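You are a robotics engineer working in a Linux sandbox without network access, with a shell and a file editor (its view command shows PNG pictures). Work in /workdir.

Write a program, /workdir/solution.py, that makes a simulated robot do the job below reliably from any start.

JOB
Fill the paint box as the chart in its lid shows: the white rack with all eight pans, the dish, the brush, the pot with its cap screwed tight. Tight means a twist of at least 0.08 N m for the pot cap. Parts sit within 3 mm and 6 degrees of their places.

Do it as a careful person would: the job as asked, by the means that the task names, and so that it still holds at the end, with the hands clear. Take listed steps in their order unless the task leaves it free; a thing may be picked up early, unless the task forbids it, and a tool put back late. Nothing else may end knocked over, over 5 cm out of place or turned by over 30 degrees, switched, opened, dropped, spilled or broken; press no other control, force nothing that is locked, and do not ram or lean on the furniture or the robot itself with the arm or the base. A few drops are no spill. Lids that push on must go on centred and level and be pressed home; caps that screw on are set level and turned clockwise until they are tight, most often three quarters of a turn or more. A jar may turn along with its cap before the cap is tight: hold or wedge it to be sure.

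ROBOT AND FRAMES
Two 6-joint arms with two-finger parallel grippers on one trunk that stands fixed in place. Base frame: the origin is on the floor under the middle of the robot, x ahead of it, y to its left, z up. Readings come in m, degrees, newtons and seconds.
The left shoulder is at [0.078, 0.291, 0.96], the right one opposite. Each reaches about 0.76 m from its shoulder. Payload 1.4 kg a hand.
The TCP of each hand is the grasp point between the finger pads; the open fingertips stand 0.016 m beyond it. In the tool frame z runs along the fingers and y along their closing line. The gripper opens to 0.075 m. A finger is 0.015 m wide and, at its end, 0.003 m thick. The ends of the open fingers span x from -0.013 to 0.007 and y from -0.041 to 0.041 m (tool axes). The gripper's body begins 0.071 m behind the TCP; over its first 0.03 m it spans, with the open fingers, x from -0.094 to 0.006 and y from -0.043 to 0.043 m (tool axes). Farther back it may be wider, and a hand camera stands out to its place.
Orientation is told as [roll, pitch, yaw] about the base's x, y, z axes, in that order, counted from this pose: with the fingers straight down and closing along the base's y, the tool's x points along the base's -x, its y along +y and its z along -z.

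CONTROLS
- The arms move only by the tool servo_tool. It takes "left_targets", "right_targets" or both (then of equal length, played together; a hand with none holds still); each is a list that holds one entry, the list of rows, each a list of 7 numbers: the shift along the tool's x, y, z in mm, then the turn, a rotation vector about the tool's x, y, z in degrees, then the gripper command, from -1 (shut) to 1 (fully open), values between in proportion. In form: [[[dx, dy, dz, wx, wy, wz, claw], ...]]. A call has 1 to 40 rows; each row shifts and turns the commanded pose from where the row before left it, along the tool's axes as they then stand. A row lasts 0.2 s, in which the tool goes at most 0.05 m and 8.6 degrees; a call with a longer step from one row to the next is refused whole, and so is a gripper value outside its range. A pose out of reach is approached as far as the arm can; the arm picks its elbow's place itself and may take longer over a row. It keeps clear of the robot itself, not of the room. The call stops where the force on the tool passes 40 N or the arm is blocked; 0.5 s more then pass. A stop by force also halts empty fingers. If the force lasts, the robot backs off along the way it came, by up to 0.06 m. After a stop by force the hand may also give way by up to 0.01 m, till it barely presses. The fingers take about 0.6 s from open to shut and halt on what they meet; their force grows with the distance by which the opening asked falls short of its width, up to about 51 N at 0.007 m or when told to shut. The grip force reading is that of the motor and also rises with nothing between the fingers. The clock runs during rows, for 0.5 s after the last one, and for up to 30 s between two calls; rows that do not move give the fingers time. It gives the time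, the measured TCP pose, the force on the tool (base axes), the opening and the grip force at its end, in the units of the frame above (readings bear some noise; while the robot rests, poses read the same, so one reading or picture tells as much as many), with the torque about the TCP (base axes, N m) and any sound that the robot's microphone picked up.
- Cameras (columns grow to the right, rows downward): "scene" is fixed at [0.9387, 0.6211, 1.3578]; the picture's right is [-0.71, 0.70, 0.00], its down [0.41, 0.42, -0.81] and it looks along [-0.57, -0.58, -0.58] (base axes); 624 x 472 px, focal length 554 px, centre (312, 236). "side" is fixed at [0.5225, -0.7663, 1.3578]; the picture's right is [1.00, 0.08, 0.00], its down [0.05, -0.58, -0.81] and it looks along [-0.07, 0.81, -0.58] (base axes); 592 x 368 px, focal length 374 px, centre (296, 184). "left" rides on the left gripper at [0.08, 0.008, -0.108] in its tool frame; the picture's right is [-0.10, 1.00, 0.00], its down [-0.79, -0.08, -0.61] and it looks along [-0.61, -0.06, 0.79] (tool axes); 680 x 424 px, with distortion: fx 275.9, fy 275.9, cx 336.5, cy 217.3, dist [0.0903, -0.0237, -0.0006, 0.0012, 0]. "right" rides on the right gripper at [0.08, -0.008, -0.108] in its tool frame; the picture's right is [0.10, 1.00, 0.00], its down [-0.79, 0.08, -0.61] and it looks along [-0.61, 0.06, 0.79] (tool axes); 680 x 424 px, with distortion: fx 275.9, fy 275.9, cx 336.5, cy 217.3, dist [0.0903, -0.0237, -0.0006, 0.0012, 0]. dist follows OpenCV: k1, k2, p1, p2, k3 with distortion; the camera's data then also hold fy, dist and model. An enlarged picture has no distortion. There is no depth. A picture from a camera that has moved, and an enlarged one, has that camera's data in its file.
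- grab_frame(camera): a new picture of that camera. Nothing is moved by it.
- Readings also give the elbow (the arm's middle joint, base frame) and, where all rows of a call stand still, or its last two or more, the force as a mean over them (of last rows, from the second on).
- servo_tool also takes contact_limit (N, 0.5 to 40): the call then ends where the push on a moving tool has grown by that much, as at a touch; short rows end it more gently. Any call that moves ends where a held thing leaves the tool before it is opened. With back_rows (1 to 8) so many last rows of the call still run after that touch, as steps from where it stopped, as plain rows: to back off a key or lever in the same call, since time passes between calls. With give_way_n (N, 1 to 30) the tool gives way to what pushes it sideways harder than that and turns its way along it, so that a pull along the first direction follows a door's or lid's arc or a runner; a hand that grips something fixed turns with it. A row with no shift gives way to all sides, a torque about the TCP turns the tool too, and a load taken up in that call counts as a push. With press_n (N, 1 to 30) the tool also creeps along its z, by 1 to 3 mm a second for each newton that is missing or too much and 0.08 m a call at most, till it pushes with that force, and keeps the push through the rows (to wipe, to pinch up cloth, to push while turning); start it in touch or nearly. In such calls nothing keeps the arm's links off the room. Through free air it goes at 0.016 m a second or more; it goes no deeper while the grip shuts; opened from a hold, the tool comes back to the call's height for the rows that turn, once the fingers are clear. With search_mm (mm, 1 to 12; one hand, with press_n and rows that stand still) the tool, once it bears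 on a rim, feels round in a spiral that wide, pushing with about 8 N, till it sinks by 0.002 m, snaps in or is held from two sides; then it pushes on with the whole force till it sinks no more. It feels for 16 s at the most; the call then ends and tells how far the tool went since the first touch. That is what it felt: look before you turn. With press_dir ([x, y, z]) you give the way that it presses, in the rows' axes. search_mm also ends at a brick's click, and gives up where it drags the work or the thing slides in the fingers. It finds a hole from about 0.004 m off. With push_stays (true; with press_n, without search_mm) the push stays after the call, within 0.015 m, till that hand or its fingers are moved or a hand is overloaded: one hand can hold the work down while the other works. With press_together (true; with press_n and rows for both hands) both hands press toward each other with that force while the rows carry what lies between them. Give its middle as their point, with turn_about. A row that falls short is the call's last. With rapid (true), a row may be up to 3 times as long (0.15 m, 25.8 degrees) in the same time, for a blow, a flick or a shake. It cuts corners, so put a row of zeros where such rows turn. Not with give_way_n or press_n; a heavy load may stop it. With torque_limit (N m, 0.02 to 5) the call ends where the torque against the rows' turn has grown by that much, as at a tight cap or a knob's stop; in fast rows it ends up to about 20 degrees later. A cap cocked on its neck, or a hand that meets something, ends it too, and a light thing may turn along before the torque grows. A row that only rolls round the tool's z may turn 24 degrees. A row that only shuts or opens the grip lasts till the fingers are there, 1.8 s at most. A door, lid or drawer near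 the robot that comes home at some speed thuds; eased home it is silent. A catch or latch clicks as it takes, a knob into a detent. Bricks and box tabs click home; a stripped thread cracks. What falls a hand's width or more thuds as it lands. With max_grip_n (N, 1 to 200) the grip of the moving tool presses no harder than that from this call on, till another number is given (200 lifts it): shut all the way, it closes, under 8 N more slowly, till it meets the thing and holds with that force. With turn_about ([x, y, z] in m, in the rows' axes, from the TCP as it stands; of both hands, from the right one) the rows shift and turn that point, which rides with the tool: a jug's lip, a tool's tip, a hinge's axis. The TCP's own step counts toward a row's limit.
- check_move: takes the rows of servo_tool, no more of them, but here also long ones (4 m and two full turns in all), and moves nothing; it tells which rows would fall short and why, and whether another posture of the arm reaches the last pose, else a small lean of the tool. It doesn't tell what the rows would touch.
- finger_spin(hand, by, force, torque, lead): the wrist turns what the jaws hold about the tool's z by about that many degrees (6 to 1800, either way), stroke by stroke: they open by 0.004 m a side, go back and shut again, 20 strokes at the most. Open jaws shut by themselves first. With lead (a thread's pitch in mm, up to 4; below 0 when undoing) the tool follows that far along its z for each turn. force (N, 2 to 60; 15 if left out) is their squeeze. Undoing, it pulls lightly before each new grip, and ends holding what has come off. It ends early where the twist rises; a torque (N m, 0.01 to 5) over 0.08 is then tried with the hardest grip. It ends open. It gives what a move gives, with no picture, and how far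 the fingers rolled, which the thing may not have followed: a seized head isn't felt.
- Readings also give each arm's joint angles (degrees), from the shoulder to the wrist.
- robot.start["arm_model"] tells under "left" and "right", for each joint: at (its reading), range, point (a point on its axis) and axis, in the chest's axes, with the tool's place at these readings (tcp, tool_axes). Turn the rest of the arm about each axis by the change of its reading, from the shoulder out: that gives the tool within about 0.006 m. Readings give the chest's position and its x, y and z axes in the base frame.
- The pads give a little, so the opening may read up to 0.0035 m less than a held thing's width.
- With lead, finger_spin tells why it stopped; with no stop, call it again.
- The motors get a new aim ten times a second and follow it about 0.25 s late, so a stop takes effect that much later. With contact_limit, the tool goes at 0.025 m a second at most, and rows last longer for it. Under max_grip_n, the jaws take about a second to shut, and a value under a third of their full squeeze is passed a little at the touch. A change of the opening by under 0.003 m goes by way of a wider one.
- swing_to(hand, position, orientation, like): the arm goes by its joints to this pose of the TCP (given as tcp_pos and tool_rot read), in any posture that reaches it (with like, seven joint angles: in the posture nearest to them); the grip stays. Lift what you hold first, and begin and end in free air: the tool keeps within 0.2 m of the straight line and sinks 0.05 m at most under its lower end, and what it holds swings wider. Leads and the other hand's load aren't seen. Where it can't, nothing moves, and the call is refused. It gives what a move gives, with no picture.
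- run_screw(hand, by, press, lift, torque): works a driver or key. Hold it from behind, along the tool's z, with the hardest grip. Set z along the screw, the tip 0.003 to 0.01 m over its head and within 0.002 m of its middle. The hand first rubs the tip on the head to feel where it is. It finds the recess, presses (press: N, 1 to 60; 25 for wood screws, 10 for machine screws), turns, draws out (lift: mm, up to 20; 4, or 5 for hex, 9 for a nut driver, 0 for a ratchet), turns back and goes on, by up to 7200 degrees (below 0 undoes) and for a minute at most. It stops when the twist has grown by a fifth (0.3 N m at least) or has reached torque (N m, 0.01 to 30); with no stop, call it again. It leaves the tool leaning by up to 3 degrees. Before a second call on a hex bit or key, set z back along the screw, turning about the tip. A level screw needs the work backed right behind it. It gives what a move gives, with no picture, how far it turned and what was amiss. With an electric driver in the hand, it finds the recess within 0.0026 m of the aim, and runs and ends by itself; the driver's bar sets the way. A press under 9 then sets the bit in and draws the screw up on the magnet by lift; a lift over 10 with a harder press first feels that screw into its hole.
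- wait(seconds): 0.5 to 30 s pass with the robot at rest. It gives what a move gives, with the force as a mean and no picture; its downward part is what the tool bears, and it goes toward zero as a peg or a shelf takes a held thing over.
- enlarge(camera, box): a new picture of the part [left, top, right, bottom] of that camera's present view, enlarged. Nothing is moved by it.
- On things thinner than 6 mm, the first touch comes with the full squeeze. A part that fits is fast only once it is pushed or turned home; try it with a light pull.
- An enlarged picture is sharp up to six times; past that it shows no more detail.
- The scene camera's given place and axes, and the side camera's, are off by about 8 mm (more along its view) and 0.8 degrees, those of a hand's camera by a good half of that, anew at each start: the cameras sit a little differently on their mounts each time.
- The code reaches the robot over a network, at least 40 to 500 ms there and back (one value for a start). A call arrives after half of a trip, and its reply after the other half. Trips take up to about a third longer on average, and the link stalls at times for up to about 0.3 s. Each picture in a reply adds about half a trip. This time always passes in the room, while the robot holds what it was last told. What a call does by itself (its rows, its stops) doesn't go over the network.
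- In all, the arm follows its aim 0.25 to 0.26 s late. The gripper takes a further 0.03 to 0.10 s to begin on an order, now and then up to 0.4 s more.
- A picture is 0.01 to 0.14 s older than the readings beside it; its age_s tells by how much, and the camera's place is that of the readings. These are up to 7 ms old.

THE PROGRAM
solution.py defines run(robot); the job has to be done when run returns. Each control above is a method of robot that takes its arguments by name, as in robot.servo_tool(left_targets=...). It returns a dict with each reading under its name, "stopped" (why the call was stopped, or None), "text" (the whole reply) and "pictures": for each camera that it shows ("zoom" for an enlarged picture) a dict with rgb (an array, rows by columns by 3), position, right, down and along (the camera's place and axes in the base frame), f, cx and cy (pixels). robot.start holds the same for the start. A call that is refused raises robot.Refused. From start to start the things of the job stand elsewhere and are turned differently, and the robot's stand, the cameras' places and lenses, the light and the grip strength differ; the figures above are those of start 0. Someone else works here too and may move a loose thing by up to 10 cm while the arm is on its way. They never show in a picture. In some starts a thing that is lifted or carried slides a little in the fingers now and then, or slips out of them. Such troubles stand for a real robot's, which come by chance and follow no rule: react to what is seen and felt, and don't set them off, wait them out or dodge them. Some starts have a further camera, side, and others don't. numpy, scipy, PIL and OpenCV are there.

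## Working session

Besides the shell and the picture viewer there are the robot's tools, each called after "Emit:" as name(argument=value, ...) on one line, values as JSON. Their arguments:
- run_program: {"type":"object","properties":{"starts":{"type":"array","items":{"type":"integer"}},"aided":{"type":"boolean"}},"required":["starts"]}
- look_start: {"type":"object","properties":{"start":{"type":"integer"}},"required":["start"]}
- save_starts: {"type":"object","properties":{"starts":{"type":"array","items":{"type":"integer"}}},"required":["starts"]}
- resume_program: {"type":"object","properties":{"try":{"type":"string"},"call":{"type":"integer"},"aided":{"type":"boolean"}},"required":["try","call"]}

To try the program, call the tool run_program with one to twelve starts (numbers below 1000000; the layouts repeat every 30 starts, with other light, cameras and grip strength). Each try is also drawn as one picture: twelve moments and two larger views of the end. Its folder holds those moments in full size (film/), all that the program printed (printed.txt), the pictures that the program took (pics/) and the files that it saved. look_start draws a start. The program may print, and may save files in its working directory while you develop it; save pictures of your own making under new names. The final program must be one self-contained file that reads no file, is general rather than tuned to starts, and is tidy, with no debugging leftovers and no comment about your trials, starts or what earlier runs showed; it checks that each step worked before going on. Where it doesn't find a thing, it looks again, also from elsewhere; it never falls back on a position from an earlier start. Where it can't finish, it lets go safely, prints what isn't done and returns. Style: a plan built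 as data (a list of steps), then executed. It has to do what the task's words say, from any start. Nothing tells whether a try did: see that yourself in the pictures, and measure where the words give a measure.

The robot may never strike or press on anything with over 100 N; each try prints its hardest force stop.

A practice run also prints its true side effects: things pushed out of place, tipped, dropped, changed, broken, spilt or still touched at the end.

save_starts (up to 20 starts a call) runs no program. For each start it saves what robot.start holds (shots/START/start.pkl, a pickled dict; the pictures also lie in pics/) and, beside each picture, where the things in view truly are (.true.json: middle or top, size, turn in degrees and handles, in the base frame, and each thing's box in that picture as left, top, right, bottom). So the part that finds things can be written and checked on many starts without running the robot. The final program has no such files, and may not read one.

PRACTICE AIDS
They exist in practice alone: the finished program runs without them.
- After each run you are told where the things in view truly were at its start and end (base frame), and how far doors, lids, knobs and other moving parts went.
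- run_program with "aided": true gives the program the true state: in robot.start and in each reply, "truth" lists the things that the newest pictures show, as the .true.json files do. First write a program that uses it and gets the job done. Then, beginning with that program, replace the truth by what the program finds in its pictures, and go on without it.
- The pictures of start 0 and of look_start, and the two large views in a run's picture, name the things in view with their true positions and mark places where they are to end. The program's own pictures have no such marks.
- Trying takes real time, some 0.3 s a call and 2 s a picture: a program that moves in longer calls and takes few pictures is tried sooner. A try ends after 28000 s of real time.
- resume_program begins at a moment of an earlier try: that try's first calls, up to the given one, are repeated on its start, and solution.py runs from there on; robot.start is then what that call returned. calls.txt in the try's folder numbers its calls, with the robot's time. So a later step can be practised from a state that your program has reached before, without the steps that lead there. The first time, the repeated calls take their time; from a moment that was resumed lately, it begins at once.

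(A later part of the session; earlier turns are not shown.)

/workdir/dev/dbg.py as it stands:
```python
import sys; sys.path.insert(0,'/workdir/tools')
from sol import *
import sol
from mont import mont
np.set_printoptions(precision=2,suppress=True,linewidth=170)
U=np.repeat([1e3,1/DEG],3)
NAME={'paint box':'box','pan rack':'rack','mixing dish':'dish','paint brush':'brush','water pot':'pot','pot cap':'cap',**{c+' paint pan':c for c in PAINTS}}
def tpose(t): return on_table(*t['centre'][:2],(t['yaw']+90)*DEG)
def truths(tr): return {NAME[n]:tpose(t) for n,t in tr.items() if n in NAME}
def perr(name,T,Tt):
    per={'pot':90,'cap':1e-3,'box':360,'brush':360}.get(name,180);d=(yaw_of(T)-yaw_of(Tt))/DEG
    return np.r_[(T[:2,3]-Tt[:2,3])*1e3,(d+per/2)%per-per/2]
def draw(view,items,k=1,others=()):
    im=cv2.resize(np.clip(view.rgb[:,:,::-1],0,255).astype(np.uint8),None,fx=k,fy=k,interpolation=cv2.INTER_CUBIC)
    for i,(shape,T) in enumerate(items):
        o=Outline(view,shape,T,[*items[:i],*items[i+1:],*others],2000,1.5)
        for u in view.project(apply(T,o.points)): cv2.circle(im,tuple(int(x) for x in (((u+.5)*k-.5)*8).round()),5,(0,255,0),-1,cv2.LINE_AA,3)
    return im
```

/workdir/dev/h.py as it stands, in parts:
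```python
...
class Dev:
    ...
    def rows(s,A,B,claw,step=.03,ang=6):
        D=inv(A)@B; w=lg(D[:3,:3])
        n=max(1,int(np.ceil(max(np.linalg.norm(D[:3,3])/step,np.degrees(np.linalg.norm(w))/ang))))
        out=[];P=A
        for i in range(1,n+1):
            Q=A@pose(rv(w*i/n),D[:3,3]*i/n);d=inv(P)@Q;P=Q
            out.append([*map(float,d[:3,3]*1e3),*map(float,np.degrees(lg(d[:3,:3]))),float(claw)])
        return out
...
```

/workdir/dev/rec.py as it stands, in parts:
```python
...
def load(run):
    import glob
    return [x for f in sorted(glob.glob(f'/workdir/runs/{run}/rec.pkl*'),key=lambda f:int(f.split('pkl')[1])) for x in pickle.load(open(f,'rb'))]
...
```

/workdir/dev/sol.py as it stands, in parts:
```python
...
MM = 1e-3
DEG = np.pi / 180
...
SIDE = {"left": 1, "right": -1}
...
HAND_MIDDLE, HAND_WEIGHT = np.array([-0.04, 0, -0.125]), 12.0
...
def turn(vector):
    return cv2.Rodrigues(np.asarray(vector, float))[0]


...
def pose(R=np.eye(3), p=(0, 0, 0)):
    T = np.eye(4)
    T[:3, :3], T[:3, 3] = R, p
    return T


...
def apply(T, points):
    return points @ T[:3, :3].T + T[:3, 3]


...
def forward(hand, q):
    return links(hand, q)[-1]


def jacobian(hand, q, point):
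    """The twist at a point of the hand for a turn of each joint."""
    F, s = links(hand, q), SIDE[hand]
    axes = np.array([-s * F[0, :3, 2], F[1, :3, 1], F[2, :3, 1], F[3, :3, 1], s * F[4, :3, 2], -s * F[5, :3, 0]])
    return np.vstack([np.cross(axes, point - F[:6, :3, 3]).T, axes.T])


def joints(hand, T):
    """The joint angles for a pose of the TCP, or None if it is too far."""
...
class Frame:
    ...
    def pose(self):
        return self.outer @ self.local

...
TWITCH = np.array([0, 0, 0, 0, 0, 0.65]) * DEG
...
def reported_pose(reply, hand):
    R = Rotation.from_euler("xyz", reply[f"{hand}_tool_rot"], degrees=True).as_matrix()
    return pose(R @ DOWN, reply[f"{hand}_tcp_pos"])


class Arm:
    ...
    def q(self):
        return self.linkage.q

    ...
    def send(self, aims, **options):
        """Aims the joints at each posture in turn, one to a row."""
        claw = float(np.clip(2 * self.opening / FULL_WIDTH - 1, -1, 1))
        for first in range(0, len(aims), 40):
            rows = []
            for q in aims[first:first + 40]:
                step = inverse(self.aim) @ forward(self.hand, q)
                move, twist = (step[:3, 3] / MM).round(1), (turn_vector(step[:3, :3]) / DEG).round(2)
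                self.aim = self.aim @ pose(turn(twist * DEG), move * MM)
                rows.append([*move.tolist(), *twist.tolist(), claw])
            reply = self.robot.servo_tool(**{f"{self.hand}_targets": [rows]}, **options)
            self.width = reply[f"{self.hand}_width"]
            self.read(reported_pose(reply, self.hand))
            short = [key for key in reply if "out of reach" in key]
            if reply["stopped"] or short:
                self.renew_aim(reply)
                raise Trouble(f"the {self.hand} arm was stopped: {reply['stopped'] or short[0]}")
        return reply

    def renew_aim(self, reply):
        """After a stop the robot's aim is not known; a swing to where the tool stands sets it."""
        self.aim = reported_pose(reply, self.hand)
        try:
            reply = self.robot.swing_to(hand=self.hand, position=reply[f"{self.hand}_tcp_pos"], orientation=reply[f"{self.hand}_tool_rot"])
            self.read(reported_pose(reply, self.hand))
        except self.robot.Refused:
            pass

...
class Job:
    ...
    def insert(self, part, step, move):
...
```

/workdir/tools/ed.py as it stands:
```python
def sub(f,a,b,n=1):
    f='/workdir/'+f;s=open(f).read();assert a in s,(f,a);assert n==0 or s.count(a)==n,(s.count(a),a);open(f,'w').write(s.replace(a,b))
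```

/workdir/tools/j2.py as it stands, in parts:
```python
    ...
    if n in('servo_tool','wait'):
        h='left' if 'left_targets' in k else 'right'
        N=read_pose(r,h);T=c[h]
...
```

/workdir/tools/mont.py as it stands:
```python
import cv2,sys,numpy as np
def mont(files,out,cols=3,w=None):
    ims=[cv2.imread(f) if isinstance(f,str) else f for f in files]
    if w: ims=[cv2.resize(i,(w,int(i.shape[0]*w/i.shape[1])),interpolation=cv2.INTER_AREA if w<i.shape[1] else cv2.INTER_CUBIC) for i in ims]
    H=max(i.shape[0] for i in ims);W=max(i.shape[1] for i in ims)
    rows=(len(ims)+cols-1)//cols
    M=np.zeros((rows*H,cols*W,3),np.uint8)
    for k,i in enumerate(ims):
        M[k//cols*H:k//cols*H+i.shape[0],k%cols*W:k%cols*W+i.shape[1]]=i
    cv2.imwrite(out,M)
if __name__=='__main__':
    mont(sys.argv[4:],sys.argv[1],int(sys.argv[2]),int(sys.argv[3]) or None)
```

Emit:
run_program(starts=[4,8,3], aided=true)

```text
start 4: the program ran to its end; ended at 199 s after 74 calls; force stops 0; side effects: pb pan red is still touched; picture: runs/014_start4/film.png
truly, at the start (base frame, m): paint box middle [0.459, 0.016, 0.773], turned -90.0 degrees; pan rack middle [0.49, 0.301, 0.774], turned -89.0 degrees; yellow paint pan middle [0.371, 0.387, 0.768], turned 148.0 degrees; orange paint pan middle [0.324, 0.26, 0.768], turned 34.0 degrees; red paint pan middle [0.548, 0.419, 0.768], turned 0.0 degrees; pink paint pan middle [0.392, 0.19, 0.768], turned -62.0 degrees; purple paint pan middle [0.318, 0.369, 0.768], turned 27.0 degrees; blue paint pan middle [0.379, 0.323, 0.768], turned 21.0 degrees; green paint pan middle [0.385, 0.255, 0.768], turned -31.0 degrees; black paint pan middle [0.337, 0.087, 0.768], turned 15.0 degrees; mixing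 dish middle [0.463, -0.225, 0.768], turned 74.0 degrees; water pot middle [0.341, -0.003, 0.774], turned 76.0 degrees; paint brush middle [0.339, -0.191, 0.766], turned -96.0 degrees; pot cap middle [0.573, -0.218, 0.766], turned -65.0 degrees; paint box lid middle [0.572, 0.017, 0.836], turned to 110.0 degrees (shut 0.0, open 110.0); folded glasses middle [0.578, 0.22, 0.781], turned -86.0 degrees
truly, at the end (base frame, m): paint box middle [0.459, 0.016, 0.773], turned -90.0 degrees; pan rack middle [0.492, 0.301, 0.774], turned -90.0 degrees; yellow paint pan middle [0.492, 0.398, 0.772], turned 90.0 degrees; orange paint pan middle [0.492, 0.372, 0.772], turned 90.0 degrees; red paint pan middle [0.546, 0.419, 0.768], turned 1.0 degrees; pink paint pan middle [0.392, 0.19, 0.768], turned -62.0 degrees; purple paint pan middle [0.318, 0.369, 0.768], turned 27.0 degrees; blue paint pan middle [0.379, 0.323, 0.768], turned 21.0 degrees; green paint pan middle [0.385, 0.255, 0.768], turned -31.0 degrees; black paint pan middle [0.337, 0.087, 0.768], turned 15.0 degrees; mixing dish middle [0.463, -0.225, 0.768], turned 74.0 degrees; water pot middle [0.341, -0.003, 0.774], turned 76.0 degrees; paint brush middle [0.339, -0.191, 0.766], turned -96.0 degrees; pot cap middle [0.573, -0.218, 0.766], turned -65.0 degrees; glasses case middle [0.63, 0.4, 0.78], turned -80.0 degrees; folded glasses middle [0.578, 0.22, 0.781], turned -86.0 degrees
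truly, parts that move: paint box lid turns from 0 (shut) to 110 (open) degrees: 110 at the start, 110 to 110 on the way, 110 at the end
 * DEG)
    ~~~~~~~~~^^^^^^^^^^^^^^^^^^^^^^^^^^^^^^^^^^^^^^^^^^^^^^^^^^^^^^^^^^^
  File "/workdir/dev/tr.py", line 18, in f
    r=o(self,*a,**k)
  File "/workdir/dev/sol.py", line 895, in glide
    raise Trouble(f"the {self.hand} arm cannot reach there")
sol.Trouble: the left arm cannot reach there

start 8: the program ran to its end; ended at 207 s after 99 calls; force stops 0; side effects: none; picture: runs/014_start8/film.png
truly, at the start (base frame, m): paint box middle [0.535, -0.05, 0.773], turned -82.0 degrees; pan rack middle [0.511, 0.367, 0.774], turned 90.0 degrees; yellow paint pan middle [0.392, 0.147, 0.768], turned -3.0 degrees; orange paint pan middle [0.35, 0.335, 0.768], turned 162.0 degrees; red paint pan middle [0.429, 0.267, 0.768], turned -117.0 degrees; pink paint pan middle [0.505, 0.196, 0.768], turned 105.0 degrees; purple paint pan middle [0.437, 0.186, 0.768], turned 42.0 degrees; blue paint pan middle [0.428, 0.377, 0.768], turned 79.0 degrees; green paint pan middle [0.445, 0.122, 0.768], turned 76.0 degrees; black paint pan middle [0.396, 0.018, 0.768], turned 101.0 degrees; mixing dish middle [0.668, -0.284, 0.768], turned 94.0 degrees; water pot middle [0.391, -0.058, 0.774], turned -95.0 degrees; paint brush middle [0.465, -0.292, 0.766], turned -57.0 degrees; pot cap middle [0.36, -0.334, 0.766], turned -159.0 degrees; paint box lid middle [0.647, -0.035, 0.836], turned to 110.0 degrees (shut 0.0, open 110.0)
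truly, at the end (base frame, m): paint box middle [0.535, -0.05, 0.773], turned -82.0 degrees; pan rack middle [0.513, 0.365, 0.774], turned 90.0 degrees; yellow paint pan middle [0.514, 0.462, 0.772], turned 90.0 degrees; orange paint pan middle [0.514, 0.437, 0.772], turned -90.0 degrees; red paint pan middle [0.513, 0.411, 0.772], turned -90.0 degrees; pink paint pan middle [0.513, 0.386, 0.772], turned -90.0 degrees; purple paint pan middle [0.437, 0.186, 0.768], turned 42.0 degrees; blue paint pan middle [0.428, 0.377, 0.768], turned 79.0 degrees; green paint pan middle [0.445, 0.122, 0.768], turned 76.0 degrees; black paint pan middle [0.396, 0.018, 0.768], turned 101.0 degrees; mixing dish middle [0.668, -0.284, 0.768], turned 94.0 degrees; water pot middle [0.391, -0.058, 0.774], turned -95.0 degrees; paint brush middle [0.465, -0.292, 0.766], turned -57.0 degrees; pot cap middle [0.36, -0.334, 0.766], turned -159.0 degrees; glasses case middle [0.68, 0.35, 0.78], turned -80.0 degrees; folded glasses middle [0.628, 0.17, 0.781], turned -86.0 degrees
truly, parts that move: paint box lid turns from 0 (shut) to 110 (open) degrees: 110 at the start, 110 to 110 on the way, 110 at the end

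start 3: the program ran to its end; ended at 163 s after 69 calls; force stops 0; side effects: none; picture: runs/014_start3/film.png
truly, at the start (base frame, m): paint box middle [0.551, -0.056, 0.773], turned -89.0 degrees; pan rack middle [0.59, 0.209, 0.774], turned -93.0 degrees; yellow paint pan middle [0.472, 0.221, 0.768], turned -59.0 degrees; orange paint pan middle [0.432, 0.108, 0.768], turned -85.0 degrees; red paint pan middle [0.432, 0.308, 0.768], turned 147.0 degrees; pink paint pan middle [0.415, 0.04, 0.768], turned 156.0 degrees; purple paint pan middle [0.497, 0.178, 0.768], turned -80.0 degrees; blue paint pan middle [0.497, 0.268, 0.768], turned 62.0 degrees; green paint pan middle [0.516, 0.127, 0.768], turned -26.0 degrees; black paint pan middle [0.453, 0.168, 0.768], turned 14.0 degrees; mixing dish middle [0.425, -0.117, 0.768], turned -80.0 degrees; water pot middle [0.627, -0.318, 0.774], turned -4.0 degrees; paint brush middle [0.454, -0.313, 0.766], turned -118.0 degrees; pot cap middle [0.691, -0.325, 0.766], turned -81.0 degrees; paint box lid middle [0.664, -0.054, 0.836], turned to 110.0 degrees (shut 0.0, open 110.0)
truly, at the end (base frame, m): paint box middle [0.551, -0.056, 0.773], turned -89.0 degrees; pan rack middle [0.593, 0.206, 0.774], turned -93.0 degrees; yellow paint pan middle [0.472, 0.221, 0.768], turned -59.0 degrees; orange paint pan middle [0.596, 0.277, 0.772], turned -93.0 degrees; red paint pan middle [0.595, 0.251, 0.772], turned 87.0 degrees; pink paint pan middle [0.415, 0.04, 0.768], turned 156.0 degrees; purple paint pan middle [0.497, 0.178, 0.768], turned -80.0 degrees; blue paint pan middle [0.497, 0.268, 0.768], turned 62.0 degrees; green paint pan middle [0.516, 0.127, 0.768], turned -26.0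 degrees; black paint pan middle [0.453, 0.168, 0.768], turned 14.0 degrees; mixing dish middle [0.425, -0.117, 0.768], turned -80.0 degrees; water pot middle [0.627, -0.318, 0.774], turned -4.0 degrees; paint brush middle [0.454, -0.313, 0.766], turned -118.0 degrees; pot cap middle [0.691, -0.325, 0.766], turned -81.0 degrees; glasses case middle [0.73, 0.3, 0.78], turned -80.0 degrees; folded glasses middle [0.678, 0.12, 0.781], turned -86.0 degrees
truly, parts that move: paint box lid turns from 0 (shut) to 110 (open) degrees: 110 at the start, 110 to 110 on the way, 110 at the end
```

```bash
cd /workdir; for s in 4 8 3; do grep -v found runs/014_start$s/trace.txt | grep '^\[' | cut -c1-520; echo; done
```

```text
[14 39]    poor stand 0.27 0.91
[18 49] PICK yellow left w 19 lean 8 cost 0.9 1.6 q [-17.7   29.17 115.02  33.36  94.4   42.69]
[22 63]   glide err [ 2.37  0.33  1.93  0.11 -0.68 -0.11]
[23 66]   glide err [ 1.68  0.15  2.66  0.07 -0.55  0.04]
[27 73]   settle True 3 [-0.25  0.43 -0.35 -0.11 -0.02 -0.  ]
[29 78]   glide err [-1.11 -0.47 -1.67 -0.07  0.28 -0.08]
[29 78]  held w 18.0 in hand [-0.03  0.    0.45  0.02  0.08 -0.  ]
[31 83]   sight [-1.29 -1.48 24.65  0.08 -0.21  0.33] q [0.75, 0.61]
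[31 83]       true [-0.3 -1.  24. ] rack [0.49, 0.301] -89.0
[32 87]   glide err [-0.81 -0.41  0.87 -0.01 -0.07 -0.28]
[33 87]   sight [ 2.89 -1.19  8.52  0.19 -0.07  0.34] q [0.75, 0.52]
[33 87]       true [ 3.7 -1.   8. ] rack [0.49, 0.301] -89.0
[34 90]   glide err [ 0.53 -1.01 -2.03 -0.31 -0.01  0.04]
[35 90]   sight [ 0.57 -0.77  4.21 -0.15 -0.13  0.14] q [0.76, 0.53]
[35 90]       true [ 1. -1.  4.] rack [0.49, 0.301] -90.0
[35 90]    surprise seat 6.4 rim 1.2
[35 90]    after contact [-0.27 -0.62  5.33 -0.1  -0.16  0.17]
[36 110] SEARCH None clock: 110.5
[38 112]   sight [-0.   -0.26  0.61 -0.11 -2.52 -0.17] q [0.77, 0.54]
[38 112]       true [0. 0. 0.] rack [0.493, 0.301] -90.0
[38 112]    surprise seat 1.3 rim 5.4
[40 117]   press moved [-0.29  0.25  0.35  0.07  0.15  0.05] F [-1.7, -1.0, 7.2]
[42 122]   glide err [-0.26  0.15  1.48  0.12 -0.22 -0.2 ]
[42 122] PICK orange left w 19 lean 8 cost 0.8 1.6 q [ 10.4   20.04 129.64  28.56  83.23 -42.97]
[45 132]   glide err [ 2.64 -0.58  2.34 -0.2  -0.5   0.16]
[46 134]   glide err [ 2.82 -0.5   2.55 -0.19 -0.5  -0.06]
[49 140]   settle True 2 [ 0.11 -0.13  0.04 -0.22  0.25 -0.23]
[51 145]   glide err [ 0.01  0.2  -0.62  0.11  0.33 -0.11]
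[51 145]  held w 18.2 in hand [-0.2  -0.01  0.12  0.04 -0.06  0.01]
[53 150]   sight [-1.5   0.86 27.5  -0.15 -1.83  0.59] q [0.72, 0.57]
[53 150]       true [-2.   0.5 28. ] rack [0.492, 0.301] -90.0
[54 154]   glide err [ 0.25 -0.05  0.61  0.1   0.05  0.01]
[55 154]   sight [-2.17  1.04  8.93 -0.04 -0.22  0.02] q [0.73, 0.54]
[55 154]       true [-2.   0.5  9. ] rack [0.492, 0.301] -90.0
[56 158]   glide err [-1.62  0.34 -0.34 -0.07  0.41  0.09]
[57 158]   sight [ 0.45  0.19  2.93 -0.43 -0.4  -0.22] q [0.75, 0.51]
[57 158]       true [0.  0.5 3. ] rack [0.492, 0.302] -90.0
[57 158]    surprise seat 4.2 rim 2.3
[57 158]    after contact [-1.03  0.4   5.06 -0.4  -0.63 -0.2 ]
[58 162]   glide err [ 0.43 -0.29 -1.06  0.14 -0.21 -0.3 ]
[58 162] SLIDE
[59 162]   sight [-0.49 -0.21  2.22 -0.57  0.16  0.4 ] q [0.72, 0.54]
[59 162]       true [0.  0.5 0. ] rack [0.492, 0.302] -90.0
[59 162]    surprise seat 2.9 rim 3.8
[61 167]   press moved [ 0.17 -0.02  0.39 -0.04  0.13  0.  ] F [-1.4, 0.0, 5.8]
[63 172]   glide err [-0.26 -0.66  1.78 -0.08 -0.04 -0.14]
[63 172] PICK red left w 19 lean 8 cost 1.9 1.9 q [-16.05  69.32  40.39  72.07  96.74  77.78]
[66 183]   glide err [ 1.22  0.74  4.64  0.16 -0.18 -0.08]
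[67 185]   glide err [ 0.05  0.89  2.65  0.05 -0.28  0.09]
[73 197]   settle True 5 [-0.65 -0.01 -0.53 -0.18 -0.92 -0.47]
[74 199] TROUBLE the left arm cannot reach there
[74 199] cpu 21

[10 23] PICK yellow left w 30 lean 0 cost 0.9 2.2 q [22.22 44.21 90.76 49.53 92.56 18.3 ]
[14 36]   glide err [-0.3  -1.03  0.37 -0.13 -0.09 -0.14]
[15 38]   glide err [ 0.22 -0.94  0.76 -0.13 -0.1  -0.22]
[16 38]   settle True 0 [ 0.47  0.31  0.8  -0.18 -0.22 -0.05]
[18 42]   glide err [-0.86  0.71 -0.02  0.02  0.19 -0.13]
[18 42]  held w 29.2 in hand [-0.35  0.01 -0.62  0.01 -0.13  0.01]
[20 47]   sight [-4.12  4.56 27.13  0.61 -0.02  0.18] q [0.75, 0.71]
[20 47]       true [-4.  5. 26.] rack [0.511, 0.367] 90.0
[21 50]   glide err [ 0.48 -0.56  0.05 -0.09  0.09 -0.35]
[22 50]   sight [ 3.1  -3.81  9.4   0.1  -0.16 -0.04] q [0.7, 0.63]
[22 50]       true [ 3. -3.  9.] rack [0.511, 0.367] 90.0
[23 52]   glide err [ 1.05  1.72  0.08  0.21 -0.21  0.14]
[24 52]   sight [ 0.23 -0.25  2.57 -0.12  0.06  0.1 ] q [0.74, 0.7]
[24 52]       true [-0.  0.  2.] rack [0.512, 0.366] 90.0
[24 52]    surprise seat 2.7 rim 2.3
[26 55]   press moved [-0.72 -0.25 -1.7  -0.15  0.03 -0.02] F [-1.7, -0.7, 4.7]
[28 59]   glide err [-0.64  0.13 -1.4   0.04 -0.01 -0.13]
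[28 59] PICK orange left w 30 lean 0 cost 0.7 2.1 q [ -2.14  31.64 112.72  40.24  92.62 -21.92]
[31 69]   glide err [ 3.57  0.27  2.96  0.12 -0.73 -0.34]
[32 71]   glide err [ 3.98  0.35  2.98  0.17 -0.86 -0.25]
[36 76]   settle True 3 [ 0.36  0.05 -0.11  0.06 -0.04  0.32]
[38 80]   glide err [-1.25  0.27  0.27  0.04  0.4   0.01]
[38 80]  held w 29.1 in hand [-0.34  0.01  0.11 -0.01 -0.02 -0.02]
[40 87]   sight [ 0.88  0.75 27.02  1.2   0.12  0.49] q [0.77, 0.66]
[40 87]       true [-0.   1.5 25. ] rack [0.512, 0.366] 90.0
[41 90]   glide err [-0.77 -1.26 -1.56 -0.08  0.07 -0.1 ]
[42 90]   sight [-1.25  2.81  9.68  0.35 -0.19  0.1 ] q [0.75, 0.56]
[42 90]       true [-0.   4.5 10. ] rack [0.512, 0.366] 90.0
[43 92]   glide err [-0.84 -0.4  -3.91 -0.24  0.22 -0.13]
[44 92]   sight [ 0.78  3.59  7.01  0.33 -0.33 -0.01] q [0.77, 0.6]
[44 92]       true [1.  4.5 6. ] rack [0.512, 0.366] 90.0
[44 92]    surprise seat 12.9 rim 1.1
[44 92]    after contact [ 0.87  4.19  5.82  0.29 -0.31 -0.  ]
[45 94]   glide err [-1.18 -2.24 -3.43 -0.12  0.39 -0.18]
[45 94] SLIDE
[46 94]   sight [ 2.74  1.48  4.99  0.13 -0.59 -0.11] q [0.76, 0.65]
[46 94]       true [2.  1.5 6. ] rack [0.512, 0.366] 90.0
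[46 94]    surprise seat 9.7 rim 0.7
[46 94]    after contact [ 2.71  1.29  5.4   0.16 -0.61 -0.12]
[47 97]   glide err [-1.66 -0.42 -4.14 -0.14  0.52 -0.04]
[47 97] SLIDE
[48 97]   sight [ 2.77  0.94  5.99  0.24 -0.51 -0.02] q [0.77, 0.64]
[48 97]       true [2.  0.5 6. ] rack [0.512, 0.366] 90.0
[48 97]    surprise seat 10.4 rim 0.4
[48 97]    after contact [ 2.79  1.05  5.73  0.22 -0.5  -0.01]
[48 97] HOP
[49 99]   glide err [ 0.3   0.25  0.76  0.08 -0.24 -0.18]
[50 101]   glide err [ 0.3   0.47 -1.64  0.1  -0.05 -0.15]
[51 101]   sight [ 0.17  0.04 -0.18  0.1   0.12  0.35] q [0.74, 0.67]
[51 101]       true [-0.  -0.5  0. ] rack [0.512, 0.366] 90.0
[51 101]    surprise seat 0.4 rim 5.9
[53 104]   press moved [-1.   -0.42 -0.01 -0.03  0.05  0.07] F [-3.1, -0.6, 6.9]
[55 108]   glide err [-0.79 -0.23 -0.8  -0.05  0.17 -0.16]
[55 108] PICK red left w 19 lean 8 cost 1.0 1.7 q [  7.24  38.97  98.42  39.58  89.56 -22.03]
[58 119]   glide err [ 2.38  0.52  2.11  0.05 -0.42 -0.25]
[59 121]   glide err [ 2.13 -0.16  1.07 -0.01 -0.27 -0.17]
[61 123]   settle True 1 [ 0.6  -0.54  0.18  0.11 -0.01  0.25]
[63 128]   glide err [-0.19  0.44 -0.51  0.04  0.08 -0.14]
[63 128]  held w 18.1 in hand [-0.83 -0.   -0.07 -0.01  0.04 -0.  ]
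[65 132]   sight [ 0.62 -1.04 26.31 -0.07 -0.27 -0.04] q [0.64, 0.56]
[65 132]       true [-0. -1. 26.] rack [0.512, 0.366] 90.0
[66 134]   glide err [-0.61  0.73  2.47  0.27  0.03 -0.15]
[67 134]   sight [ 3.45 -0.57  7.15 -0.26 -0.17  0.07] q [0.63, 0.53]
[67 134]       true [ 3. -1.  7.] rack [0.512, 0.366] 90.0
[68 136]   glide err [-1.08  0.2  -3.12  0.21  0.37 -0.06]
[69 136]   sight [ 4.19 -0.49  5.64 -0.52 -0.34 -0.25] q [0.62, 0.5]
[69 136]       true [ 4. -1.  6.] rack [0.512, 0.366] 90.0
[69 136]    surprise seat 13.4 rim 0.1
[69 136]    after contact [ 4.21 -0.49  5.61 -0.52 -0.33 -0.25]
[70 155] SEARCH None clock: 154.7
[72 156]   sight [ 4.85 -0.18  4.58 -0.09 -4.41 -0.01] q [0.64, 0.49]
[72 156]       true [ 4. -0.  5.] rack [0.513, 0.366] 90.0
[72 156]    surprise seat 12.8 rim 1.2
[72 156]    after contact [ 4.33 -0.08  5.22 -0.07 -4.49 -0.01]
[72 156] HOP
[73 160]   glide err [ 0.44 -0.19  1.72  0.02 -0.38 -0.28]
[74 162]   glide err [-0.06  0.2  -2.07 -0.2  -0.09  0.1 ]
[75 162]   sight [ 0.19 -0.75 -0.28  0.06 -0.03 -0.22] q [0.63, 0.54]
[75 162]       true [ 1. -0.  0.] rack [0.513, 0.365] 90.0
[75 162]    surprise seat 1.4 rim 6.6
[77 165]   press moved [ 0.17 -0.26  0.86 -0.04 -0.22  0.08] F [2.1, 0.7, 6.7]
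[79 169]   glide err [ 1.15  0.13  2.91 -0.01 -0.38 -0.23]
[79 169] PICK pink left w 30 lean 0 cost 1.3 1.9 q [ 18.36  62.24  55.62  66.62  92.74 -58.88]
[82 176]   glide err [ 1.27 -0.04 -0.32 -0.06 -0.05 -0.1 ]
[83 178]   glide err [ 1.14 -0.15  2.04 -0.19 -0.38 -0.14]
[86 181]   settle True 2 [ 0.07  0.13 -0.74 -0.56 -0.03 -0.12]
[88 186]   glide err [ 0.36 -0.22  1.23 -0.16 -0.22 -0.03]
[88 186]  held w 29.2 in hand [-0.13 -0.    0.4   0.01 -0.64  0.01]
[91 196]   sight [-1.58  0.7  26.51  0.18  0.23  0.42] q [0.68, 0.68]
[91 196]       true [-1.   1.5 26. ] rack [0.513, 0.364] 90.0
[92 198]   glide err [ 1.14  0.42  1.69  0.   -0.3   0.02]
[93 198]   sight [-0.34  1.66  7.68  0.27  0.3  -0.06] q [0.67, 0.59]
[93 198]       true [-0.   2.5  6. ] rack [0.513, 0.364] 90.0
[94 201]   glide err [ 1.34  2.51  0.31  0.31 -0.22  0.15]
[95 201]   sight [ 0.05 -0.27  1.97 -0.09  0.12 -0.19] q [0.66, 0.68]
[95 201]       true [-0.   0.5  1. ] rack [0.513, 0.365] 90.0
[95 201]    surprise seat 2.1 rim 3.1
[97 204]   press moved [-0.85 -0.49 -0.63 -0.03 -0.22  0.05] F [-1.0, -0.5, 5.4]
[99 208]   glide err [-0.49  0.05  1.38  0.03  0.09 -0.1 ]
[99 208] cpu 24

[18 43] TROUBLE no way to move the yellow
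[18 43] PICK orange left w 19 lean 16 cost 1.3 2.5 q [27.73 37.64 99.67 28.12 98.4  34.09]
[22 56]   glide err [ 1.03 -1.6   2.09 -0.19 -0.37 -0.31]
[23 58]   glide err [ 1.19 -1.72  1.73 -0.2  -0.29 -0.21]
[26 62]   settle True 2 [ 0.15 -0.51  0.41 -0.05 -0.08  0.22]
[28 66]   glide err [ 1.07 -0.15  1.64 -0.14 -0.34  0.01]
[28 66]  held w 18.4 in hand [-0.28 -0.01 -0.35 -0.   -0.07 -0.02]
[30 71]   sight [-2.27  3.33 25.1   0.43  0.08  1.01] q [0.65, 0.43]
[30 71]       true [-2.9  3.4 25. ] rack [0.59, 0.209] -93.0
[31 74]   glide err [-0.74 -0.53  1.22  0.14 -0.01 -0.23]
[32 74]   sight [ 2.92 -2.12  8.32 -0.09 -0.05  0.39] q [0.65, 0.4]
[32 74]       true [ 2.4 -2.3  8. ] rack [0.59, 0.209] -93.0
[33 77]   glide err [-0.81 -0.1  -2.74  0.01  0.18 -0.09]
[34 77]   sight [ 3.37 -2.06  5.58 -0.07 -0.29  0.53] q [0.65, 0.38]
[34 77]       true [ 3.4 -2.2  6. ] rack [0.59, 0.209] -93.0
[34 77]    surprise seat 13.0 rim 0.0
[34 77]    after contact [ 3.36 -2.05  5.59 -0.07 -0.29  0.54]
[35 95] SEARCH None clock: 95.4
[37 96]   sight [ 6.07 -0.08  3.52  1.94 -9.81  1.05] q [0.6, 0.36]
[37 96]       true [ 4.3 -0.2  4. ] rack [0.594, 0.207] -93.0
[37 96]    surprise seat 12.7 rim 2.5
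[37 96]    after contact [  4.68   0.11   4.71   1.99 -10.04   1.08]
[37 96] HOP
[38 104]   glide err [ 0.05  1.09  0.62  0.04 -0.3  -0.1 ]
[39 106]   glide err [ 0.32  1.09 -8.26  0.05  0.09 -0.12]
[40 106]   sight [-2.99  0.29  5.76  0.1   0.17 -0.03] q [0.64, 0.38]
[40 106]       true [-2.8  0.5  6. ] rack [0.595, 0.206] -93.0
[40 106]    surprise seat 7.3 rim 0.2
[40 106]    after contact [-2.9   0.27  5.66  0.1   0.18 -0.04]
[40 106] HOP
[41 109]   glide err [-0.57 -0.11 -1.97 -0.07  0.07  0.11]
[42 112]   glide err [ 0.4   0.18 -2.39  0.02 -0.03 -0.33]
[43 112]   sight [-0.16  0.14  0.3  -0.42  0.04  0.52] q [0.65, 0.39]
[43 112]       true [ 0.3 -0.4  0. ] rack [0.594, 0.207] -93.0
[43 112]    surprise seat 0.5 rim 6.4
[45 116]   press moved [-0.57 -0.01 -0.17  0.    0.11 -0.09] F [-3.0, 0.3, 5.7]
[47 120]   glide err [ 0.64  0.18 -0.79  0.01 -0.01 -0.07]
[47 120] PICK red left w 19 lean 16 cost 1.3 2.2 q [ -0.67  31.05 110.82  27.96 103.19  57.75]
[50 128]   glide err [ 2.08 -0.42  3.07 -0.09 -0.37 -0.03]
[51 130]   glide err [ 2.86 -0.17  2.58  0.01 -0.41 -0.02]
[53 133]   settle True 1 [-0.11  0.32 -0.31  0.15  0.41  0.14]
[55 137]   glide err [ 0.98 -0.04  0.73  0.02 -0.21 -0.19]
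[55 137]  held w 17.7 in hand [-0.13  0.01  0.25 -0.04  0.09  0.  ]
[57 142]   sight [-2.86  1.82 23.74  0.72  0.49  0.18] q [0.61, 0.45]
[57 142]       true [-2.5  1.9 24. ] rack [0.594, 0.205] -93.0
[58 146]   glide err [ 1.04  0.33  1.3  -0.08 -0.18 -0.09]
[59 146]   sight [-2.64  2.98  8.74  0.14  0.12  0.28] q [0.61, 0.48]
[59 146]       true [-2.6  2.9  9. ] rack [0.594, 0.205] -93.0
[60 148]   glide err [ 1.58 -0.95 -2.86 -0.14 -0.2  -0.04]
[61 148]   sight [-3.02  3.05  5.86  0.35 -0.08  0.28] q [0.59, 0.45]
[61 148]       true [-2.6  2.9  6. ] rack [0.594, 0.205] -93.0
[61 148]    surprise seat 8.2 rim 0.3
[61 148]    after contact [-2.83  3.03  5.67  0.35 -0.07  0.28]
[62 152]   glide err [ 0.49 -0.64 -1.92 -0.   -0.16 -0.33]
[62 152] SLIDE
[63 152]   sight [ 0.32 -0.14  3.73 -0.1   0.33  0.02] q [0.6, 0.52]
[63 152]       true [ 1.4 -0.9  4. ] rack [0.593, 0.205] -92.0
[63 152]    surprise seat 6.3 rim 2.2
[63 152]    after contact [-0.65  0.01  4.82 -0.1   0.2   0.02]
[64 154]   glide err [ 0.03  0.12  0.71  0.16  0.1  -0.16]
[64 154] SLIDE
[65 154]   sight [-0.57  0.05  0.59 -0.11  0.07  0.65] q [0.58, 0.51]
[65 154]       true [0.6 0.1 0. ] rack [0.594, 0.204] -93.0
[65 154]    surprise seat 1.0 rim 6.2
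[67 158]   press moved [-1.05  0.23  0.19  0.07  0.31  0.01] F [-3.5, -0.1, 5.7]
[69 163]   glide err [ 1.29  0.23  2.76  0.01 -0.4  -0.16]
[69 163] TROUBLE no way to move the pink
[69 163] cpu 24
```

```bash
cd /workdir
cat > tools/g2.py <<'E'
import sys,pickle; sys.path.insert(0,'/workdir/dev')
from dbg import *
from rec import *
D=[]
for run in sys.argv[1:]:
    log=load(run);aim={h:reported_pose(log[0][2],h) for h in SIDE};q={h:joints(h,aim[h]) for h in SIDE}
    for i,(n,k,r) in enumerate(log[1:],1):
        if n=='swing_to': aim[k['hand']]=reported_pose(log[i-1][2],k['hand'])
        if n!='servo_tool': continue
        h='left' if 'left_targets' in k else 'right';rows=k[h+'_targets'][0];A=[]
        for row in rows:
            aim[h]=aim[h]@pose(turn(np.array(row[3:6])*DEG),np.array(row[:3])*MM);A.append(joints(h,aim[h]))
        q1=joints(h,reported_pose(r,h))
        if len(A)>5 and all(a is not None for a in A[-5:]) and abs((A[-2]-A[-1])[5]-TWITCH[5])<.1*DEG and abs((A[-4]-A[-3])[5]-2*TWITCH[5])<.1*DEG and len(k)==1:
            D.append(dict(run=run,i=i,h=h,q0=q[h],goal=A[-1],lead=A[-5]-A[-1],q1=q1,n=len(A),v=A[-5]-A[-6],z=aim[h][2,3],shut=rows[-1][6]<-.99))
        q[h]=q1
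pickle.dump(D,open('dev/glides.pkl','wb'))
D=[d for d in D if not(d['shut'] and d['z']<.80)]
print(len(D))
for j in range(6):
    for s in(1,-1):
        line=[]
        for lo,hi in((.03,.2),(.2,.5),(.5,1.5),(1.5,5),(5,500)):
            E=np.array([((d['q1']-d['goal'])[j]*s/DEG,d['lead'][j]*s/DEG) for d in D if lo<=d['lead'][j]*s/DEG*0+((d['goal']-d['q0'])[j]*s/DEG)<hi and d['lead'][j]*s>0])
            line.append('%2d %5.2f+-%.2f (lead %.2f)'%(len(E),E[:,0].mean(),E[:,0].std(),E[:,1].mean()) if len(E) else ' '*26)
        print('j%d %+d'%(j+1,s),' | '.join(line))
for run in sys.argv[1:]:
    print(run,[ '%.2f'%np.mean([(d['q1']-d['goal'])[j]*s/DEG for d in D if d['run']==run and (d['goal']-d['q0'])[j]*s/DEG>.8 and d['lead'][j]*s>0] or [9]) for j in range(6) for s in(1,-1)])
E
python tools/g2.py 012_start4 012_start8 013_start4 013_start8 013_start3 014_start4 014_start8 014_start3
```

```text
147
j1 +1 12 -0.07+-0.06 (lead 0.08) |  5 -0.06+-0.07 (lead 0.22) |  6 -0.11+-0.09 (lead 0.27) |  7 -0.03+-0.08 (lead 0.28) | 38 -0.08+-0.11 (lead 0.28)
j1 -1  8 -0.03+-0.11 (lead 0.03) |  2 -0.10+-0.05 (lead 0.25) |  2 -0.05+-0.02 (lead 0.26) |  3 -0.03+-0.01 (lead 0.28) | 33 -0.06+-0.11 (lead 0.28)
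j2 +1                            |  3  0.24+-0.33 (lead 0.67) | 10  0.22+-0.25 (lead 0.95) | 25  0.30+-0.19 (lead 0.95) | 42  0.24+-0.25 (lead 0.94)
j2 -1                            |                            |  2 -0.33+-0.10 (lead 0.75) | 29  0.04+-0.24 (lead 0.95) | 36  0.26+-0.19 (lead 0.95)
j3 +1  1 -0.09+-0.00 (lead 0.36) |                            | 21  0.11+-0.28 (lead 0.59) | 12  0.29+-0.12 (lead 0.60) | 42  0.12+-0.22 (lead 0.60)
j3 -1                            |                            |  1 -0.42+-0.00 (lead 0.62) | 30 -0.08+-0.40 (lead 0.60) | 33  0.02+-0.32 (lead 0.59)
j4 +1  1  0.47+-0.00 (lead 0.23) |                            |                            |  1 -0.09+-0.00 (lead 0.51) | 62 -0.00+-0.20 (lead 0.55)
j4 -1                            |  1  0.15+-0.00 (lead 0.47) |  7 -0.03+-0.20 (lead 0.54) | 36 -0.04+-0.29 (lead 0.55) | 35 -0.02+-0.17 (lead 0.55)
j5 +1 13 -0.03+-0.08 (lead 0.23) | 11  0.08+-0.18 (lead 0.33) |  3  0.03+-0.10 (lead 0.40) |  2 -0.05+-0.02 (lead 0.60) | 30  0.04+-0.14 (lead 0.60)
j5 -1 16 -0.08+-0.05 (lead 0.20) |  8 -0.05+-0.07 (lead 0.45) |  8 -0.05+-0.12 (lead 0.58) |  7  0.01+-0.11 (lead 0.60) | 21 -0.06+-0.13 (lead 0.57)
j6 +1  7  0.12+-0.14 (lead 0.11) |  3  0.21+-0.06 (lead 0.33) |  2  0.01+-0.09 (lead 0.43) | 13  0.21+-0.17 (lead 0.45) | 32  0.16+-0.14 (lead 0.44)
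j6 -1 13 -0.04+-0.11 (lead 0.13) |  9 -0.19+-0.10 (lead 0.32) |  2 -0.02+-0.00 (lead 0.44) |  5  0.01+-0.06 (lead 0.45) | 33 -0.07+-0.11 (lead 0.44)
012_start4 ['-0.08', '-0.04', '0.38', '0.16', '0.20', '-0.02', '0.03', '-0.08', '0.06', '-0.01', '0.17', '-0.09']
012_start8 ['0.04', '-0.09', '0.26', '0.21', '0.07', '0.08', '-0.03', '-0.03', '0.27', '0.00', '0.24', '0.02']
013_start4 ['-0.11', '-0.05', '0.41', '0.18', '0.17', '0.17', '0.09', '-0.09', '-0.02', '-0.06', '0.10', '-0.03']
013_start8 ['-0.02', '-0.09', '0.30', '0.21', '0.09', '0.18', '0.01', '0.01', '-0.04', '-0.06', '0.29', '-0.08']
013_start3 ['-0.14', '-0.09', '0.18', '0.20', '0.17', '-0.16', '-0.08', '-0.02', '-0.05', '0.02', '0.22', '-0.09']
014_start4 ['-0.08', '-0.02', '0.31', '0.16', '-0.01', '-0.16', '0.02', '-0.01', '0.07', '0.00', '0.13', '0.01']
014_start8 ['-0.08', '-0.11', '0.10', '0.03', '0.17', '0.06', '0.00', '-0.07', '0.05', '-0.04', '0.19', '-0.11']
014_start3 ['-0.07', '-0.04', '0.16', '0.16', '0.23', '-0.20', '-0.09', '0.10', '-0.03', '-0.12', '0.20', '-0.08']
```

```bash
cd /workdir; cat > tools/g3.py <<'E'
import sys,pickle; sys.path.insert(0,'/workdir/dev')
from dbg import *
D=pickle.load(open('dev/glides.pkl','rb'));D=[d for d in D if not(d['shut'] and d['z']<.80)]
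for j in(1,2,3,4):
    X=[];Y=[];I=[]
    for d in D:
        dq=(d['goal']-d['q0'])[j]/DEG;s=np.sign(d['lead'][j])
        if abs(dq)<.8 or np.sign(dq)!=s: continue
        q=d['goal'];g=jacobian(d['h'],q,apply(forward(d['h'],q),HAND_MIDDLE))[2,j]*-HAND_WEIGHT
        lag=(d['goal']+d['lead']-d['q1'])[j]/DEG
        X.append([s,1,g,s*abs(g),s*min(abs(d['v'][j])/DEG,1.5),s*(abs(dq)<2)]);Y.append(lag);I.append((d['run'],d['i'],round(dq,1)))
    X=np.array(X);Y=np.array(Y)
    for cols in([0],[0,1],[0,1,2],[0,1,2,3],[0,1,2,3,4],[0,1,2,3,4,5]):
        c=np.linalg.lstsq(X[:,cols],Y,rcond=None)[0];r=Y-X[:,cols]@c
        print('j%d'%(j+1),c,'%.2f'%r.std(),'g range',X[:,2].min().round(1),X[:,2].max().round(1))
    if j==2:
        for x,y,i in list(zip(X,Y,I))[:60]: print(i,x[[0,2,4]],'%.2f'%y)
E
python tools/g3.py
```

```text
j2 [0.74] 0.23 g range 2.6 6.2
j2 [ 0.74 -0.05] 0.23 g range 2.6 6.2
j2 [ 0.75  0.05 -0.02] 0.23 g range 2.6 6.2
j2 [ 0.15 -0.09 -0.    0.14] 0.20 g range 2.6 6.2
j2 [ 0.09 -0.07 -0.01  0.15  0.04] 0.19 g range 2.6 6.2
j2 [ 0.12 -0.05 -0.01  0.15  0.02 -0.06] 0.19 g range 2.6 6.2
j3 [0.54] 0.31 g range 2.1 3.6
j3 [ 0.54 -0.09] 0.31 g range 2.1 3.6
j3 [ 0.54 -0.27  0.06] 0.31 g range 2.1 3.6
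j3 [ 0.2  -0.11  0.01  0.12] 0.30 g range 2.1 3.6
j3 [ 0.14 -0.13  0.02  0.16 -0.08] 0.30 g range 2.1 3.6
j3 [ 0.04 -0.3   0.07  0.18 -0.03  0.17] 0.30 g range 2.1 3.6
('012_start4', 1, np.float64(-16.6)) [-1.    2.94 -1.5 ] -0.26
('012_start4', 4, np.float64(4.6)) [1.   2.94 0.49] 0.48
('012_start4', 7, np.float64(28.6)) [1.   3.52 1.5 ] 0.59
('012_start4', 9, np.float64(31.1)) [1.   3.56 1.5 ] 0.73
('012_start4', 11, np.float64(-13.2)) [-1.    3.33 -1.03] -0.43
('012_start4', 13, np.float64(-13.3)) [-1.    3.37 -0.93] -0.63
('012_start4', 15, np.float64(10.4)) [1.   2.88 1.5 ] 0.18
('012_start4', 17, np.float64(10.0)) [1.   2.95 1.45] 0.30
('012_start4', 19, np.float64(10.3)) [1.   3.07 1.32] 0.90
('012_start4', 20, np.float64(11.0)) [1.   2.55 0.81] 0.35
('012_start4', 22, np.float64(1.3)) [1.   2.42 0.26] 0.20
('012_start4', 29, np.float64(-2.7)) [-1.    2.55 -0.49] -0.53
('012_start4', 30, np.float64(-39.8)) [-1.    2.94 -1.5 ] -1.03
('012_start4', 47, np.float64(-3.3)) [-1.    2.96 -0.58] -0.79
('012_start4', 48, np.float64(49.9)) [1.   2.29 1.5 ] 0.11
('012_start4', 50, np.float64(1.1)) [1.   2.14 0.18] 0.37
('012_start4', 57, np.float64(-2.5)) [-1.    2.3  -0.47] -0.55
('012_start4', 58, np.float64(-46.1)) [-1.    2.77 -1.5 ] -0.58
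('012_start4', 71, np.float64(-3.1)) [-1.    2.78 -0.57] -0.54
('012_start4', 73, np.float64(-5.7)) [-1.    2.93 -0.5 ] -0.98
('012_start4', 76, np.float64(2.2)) [1.   2.9  0.51] 0.24
('012_start4', 84, np.float64(-5.3)) [-1.    2.92 -1.  ] -0.38
('012_start4', 85, np.float64(20.4)) [1.   2.83 0.73] 0.32
('012_start8', 1, np.float64(-25.3)) [-1.    2.94 -1.5 ] -0.11
('012_start8', 4, np.float64(-2.5)) [-1.    2.94 -0.39] -0.38
('012_start8', 7, np.float64(29.5)) [1.   3.49 1.5 ] 0.45
('012_start8', 9, np.float64(30.6)) [1.   3.59 1.5 ] 0.51
('012_start8', 11, np.float64(7.9)) [1.   3.09 0.47] 0.81
('012_start8', 12, np.float64(-16.6)) [-1.    2.59 -1.26] -0.94
('012_start8', 15, np.float64(1.0)) [1.   2.47 0.34] 0.33
('012_start8', 20, np.float64(-2.5)) [-1.    2.61 -0.49] -0.64
('013_start4', 1, np.float64(-16.6)) [-1.    2.94 -1.5 ] -0.17
('013_start4', 4, np.float64(4.6)) [1.   2.94 0.49] 0.21
('013_start4', 7, np.float64(28.7)) [1.   3.52 1.5 ] 0.62
('013_start4', 9, np.float64(30.8)) [1.   3.56 1.5 ] 0.73
('013_start4', 11, np.float64(-13.2)) [-1.    3.32 -0.95] -0.44
('013_start4', 13, np.float64(-13.4)) [-1.    3.37 -0.94] -0.34
('013_start4', 15, np.float64(10.6)) [1.   2.88 1.5 ] 0.14
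('013_start4', 17, np.float64(10.5)) [1.   2.95 1.49] 0.28
('013_start4', 19, np.float64(10.3)) [1.   3.07 1.27] 0.60
('013_start4', 20, np.float64(10.8)) [1.   2.55 0.78] 0.17
('013_start4', 22, np.float64(1.2)) [1.   2.43 0.24] 0.71
('013_start4', 23, np.float64(1.0)) [1.   2.33 0.26] 0.48
('013_start4', 29, np.float64(-2.6)) [-1.    2.56 -0.46] -0.66
('013_start4', 30, np.float64(-40.6)) [-1.    2.95 -1.5 ] -0.97
('013_start4', 39, np.float64(-3.3)) [-1.    2.96 -0.63] -0.06
('013_start4', 40, np.float64(53.4)) [1.   2.29 1.5 ] 0.42
('013_start4', 42, np.float64(1.7)) [1.   2.13 0.33] 0.37
('013_start8', 1, np.float64(-25.3)) [-1.    2.94 -1.5 ] -0.11
('013_start8', 4, np.float64(-2.5)) [-1.    2.94 -0.39] -0.59
('013_start8', 7, np.float64(29.5)) [1.  3.5 1.5] 0.50
('013_start8', 9, np.float64(30.3)) [1.  3.6 1.5] 0.46
('013_start8', 11, np.float64(7.8)) [1.   3.1  0.46] 0.77
('013_start8', 12, np.float64(-3.4)) [-1.    2.6  -0.13] -0.56
('013_start8', 15, np.float64(1.3)) [1.   2.44 0.45] 0.28
('013_start3', 1, np.float64(-25.4)) [-1.    2.94 -1.5 ] -1.11
('013_start3', 4, np.float64(-12.5)) [-1.    2.94 -1.5 ] -0.35
('013_start3', 7, np.float64(29.4)) [1.   3.57 1.5 ] 0.27
('013_start3', 9, np.float64(29.1)) [1.   3.55 1.5 ] 0.68
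('013_start3', 11, np.float64(8.0)) [1.   3.05 0.49] 0.41
j4 [0.57] 0.22 g range -0.2 0.6
j4 [ 0.56 -0.01] 0.22 g range -0.2 0.6
j4 [ 0.57 -0.02  0.08] 0.22 g range -0.2 0.6
j4 [ 0.56 -0.02  0.1   0.06] 0.22 g range -0.2 0.6
j4 [ 0.5  -0.03  0.15  0.03  0.07] 0.22 g range -0.2 0.6
j4 [ 0.55 -0.03  0.12  0.03  0.02 -0.09] 0.22 g range -0.2 0.6
j5 [0.58] 0.14 g range -0.1 0.1
j5 [ 0.59 -0.04] 0.14 g range -0.1 0.1
j5 [ 0.6  -0.03  0.34] 0.14 g range -0.1 0.1
j5 [ 0.59 -0.03  0.82  0.57] 0.14 g range -0.1 0.1
j5 [ 0.57 -0.04  0.01 -0.84  0.06] 0.14 g range -0.1 0.1
j5 [ 0.62 -0.04  0.36 -0.11 -0.   -0.08] 0.14 g range -0.1 0.1
```

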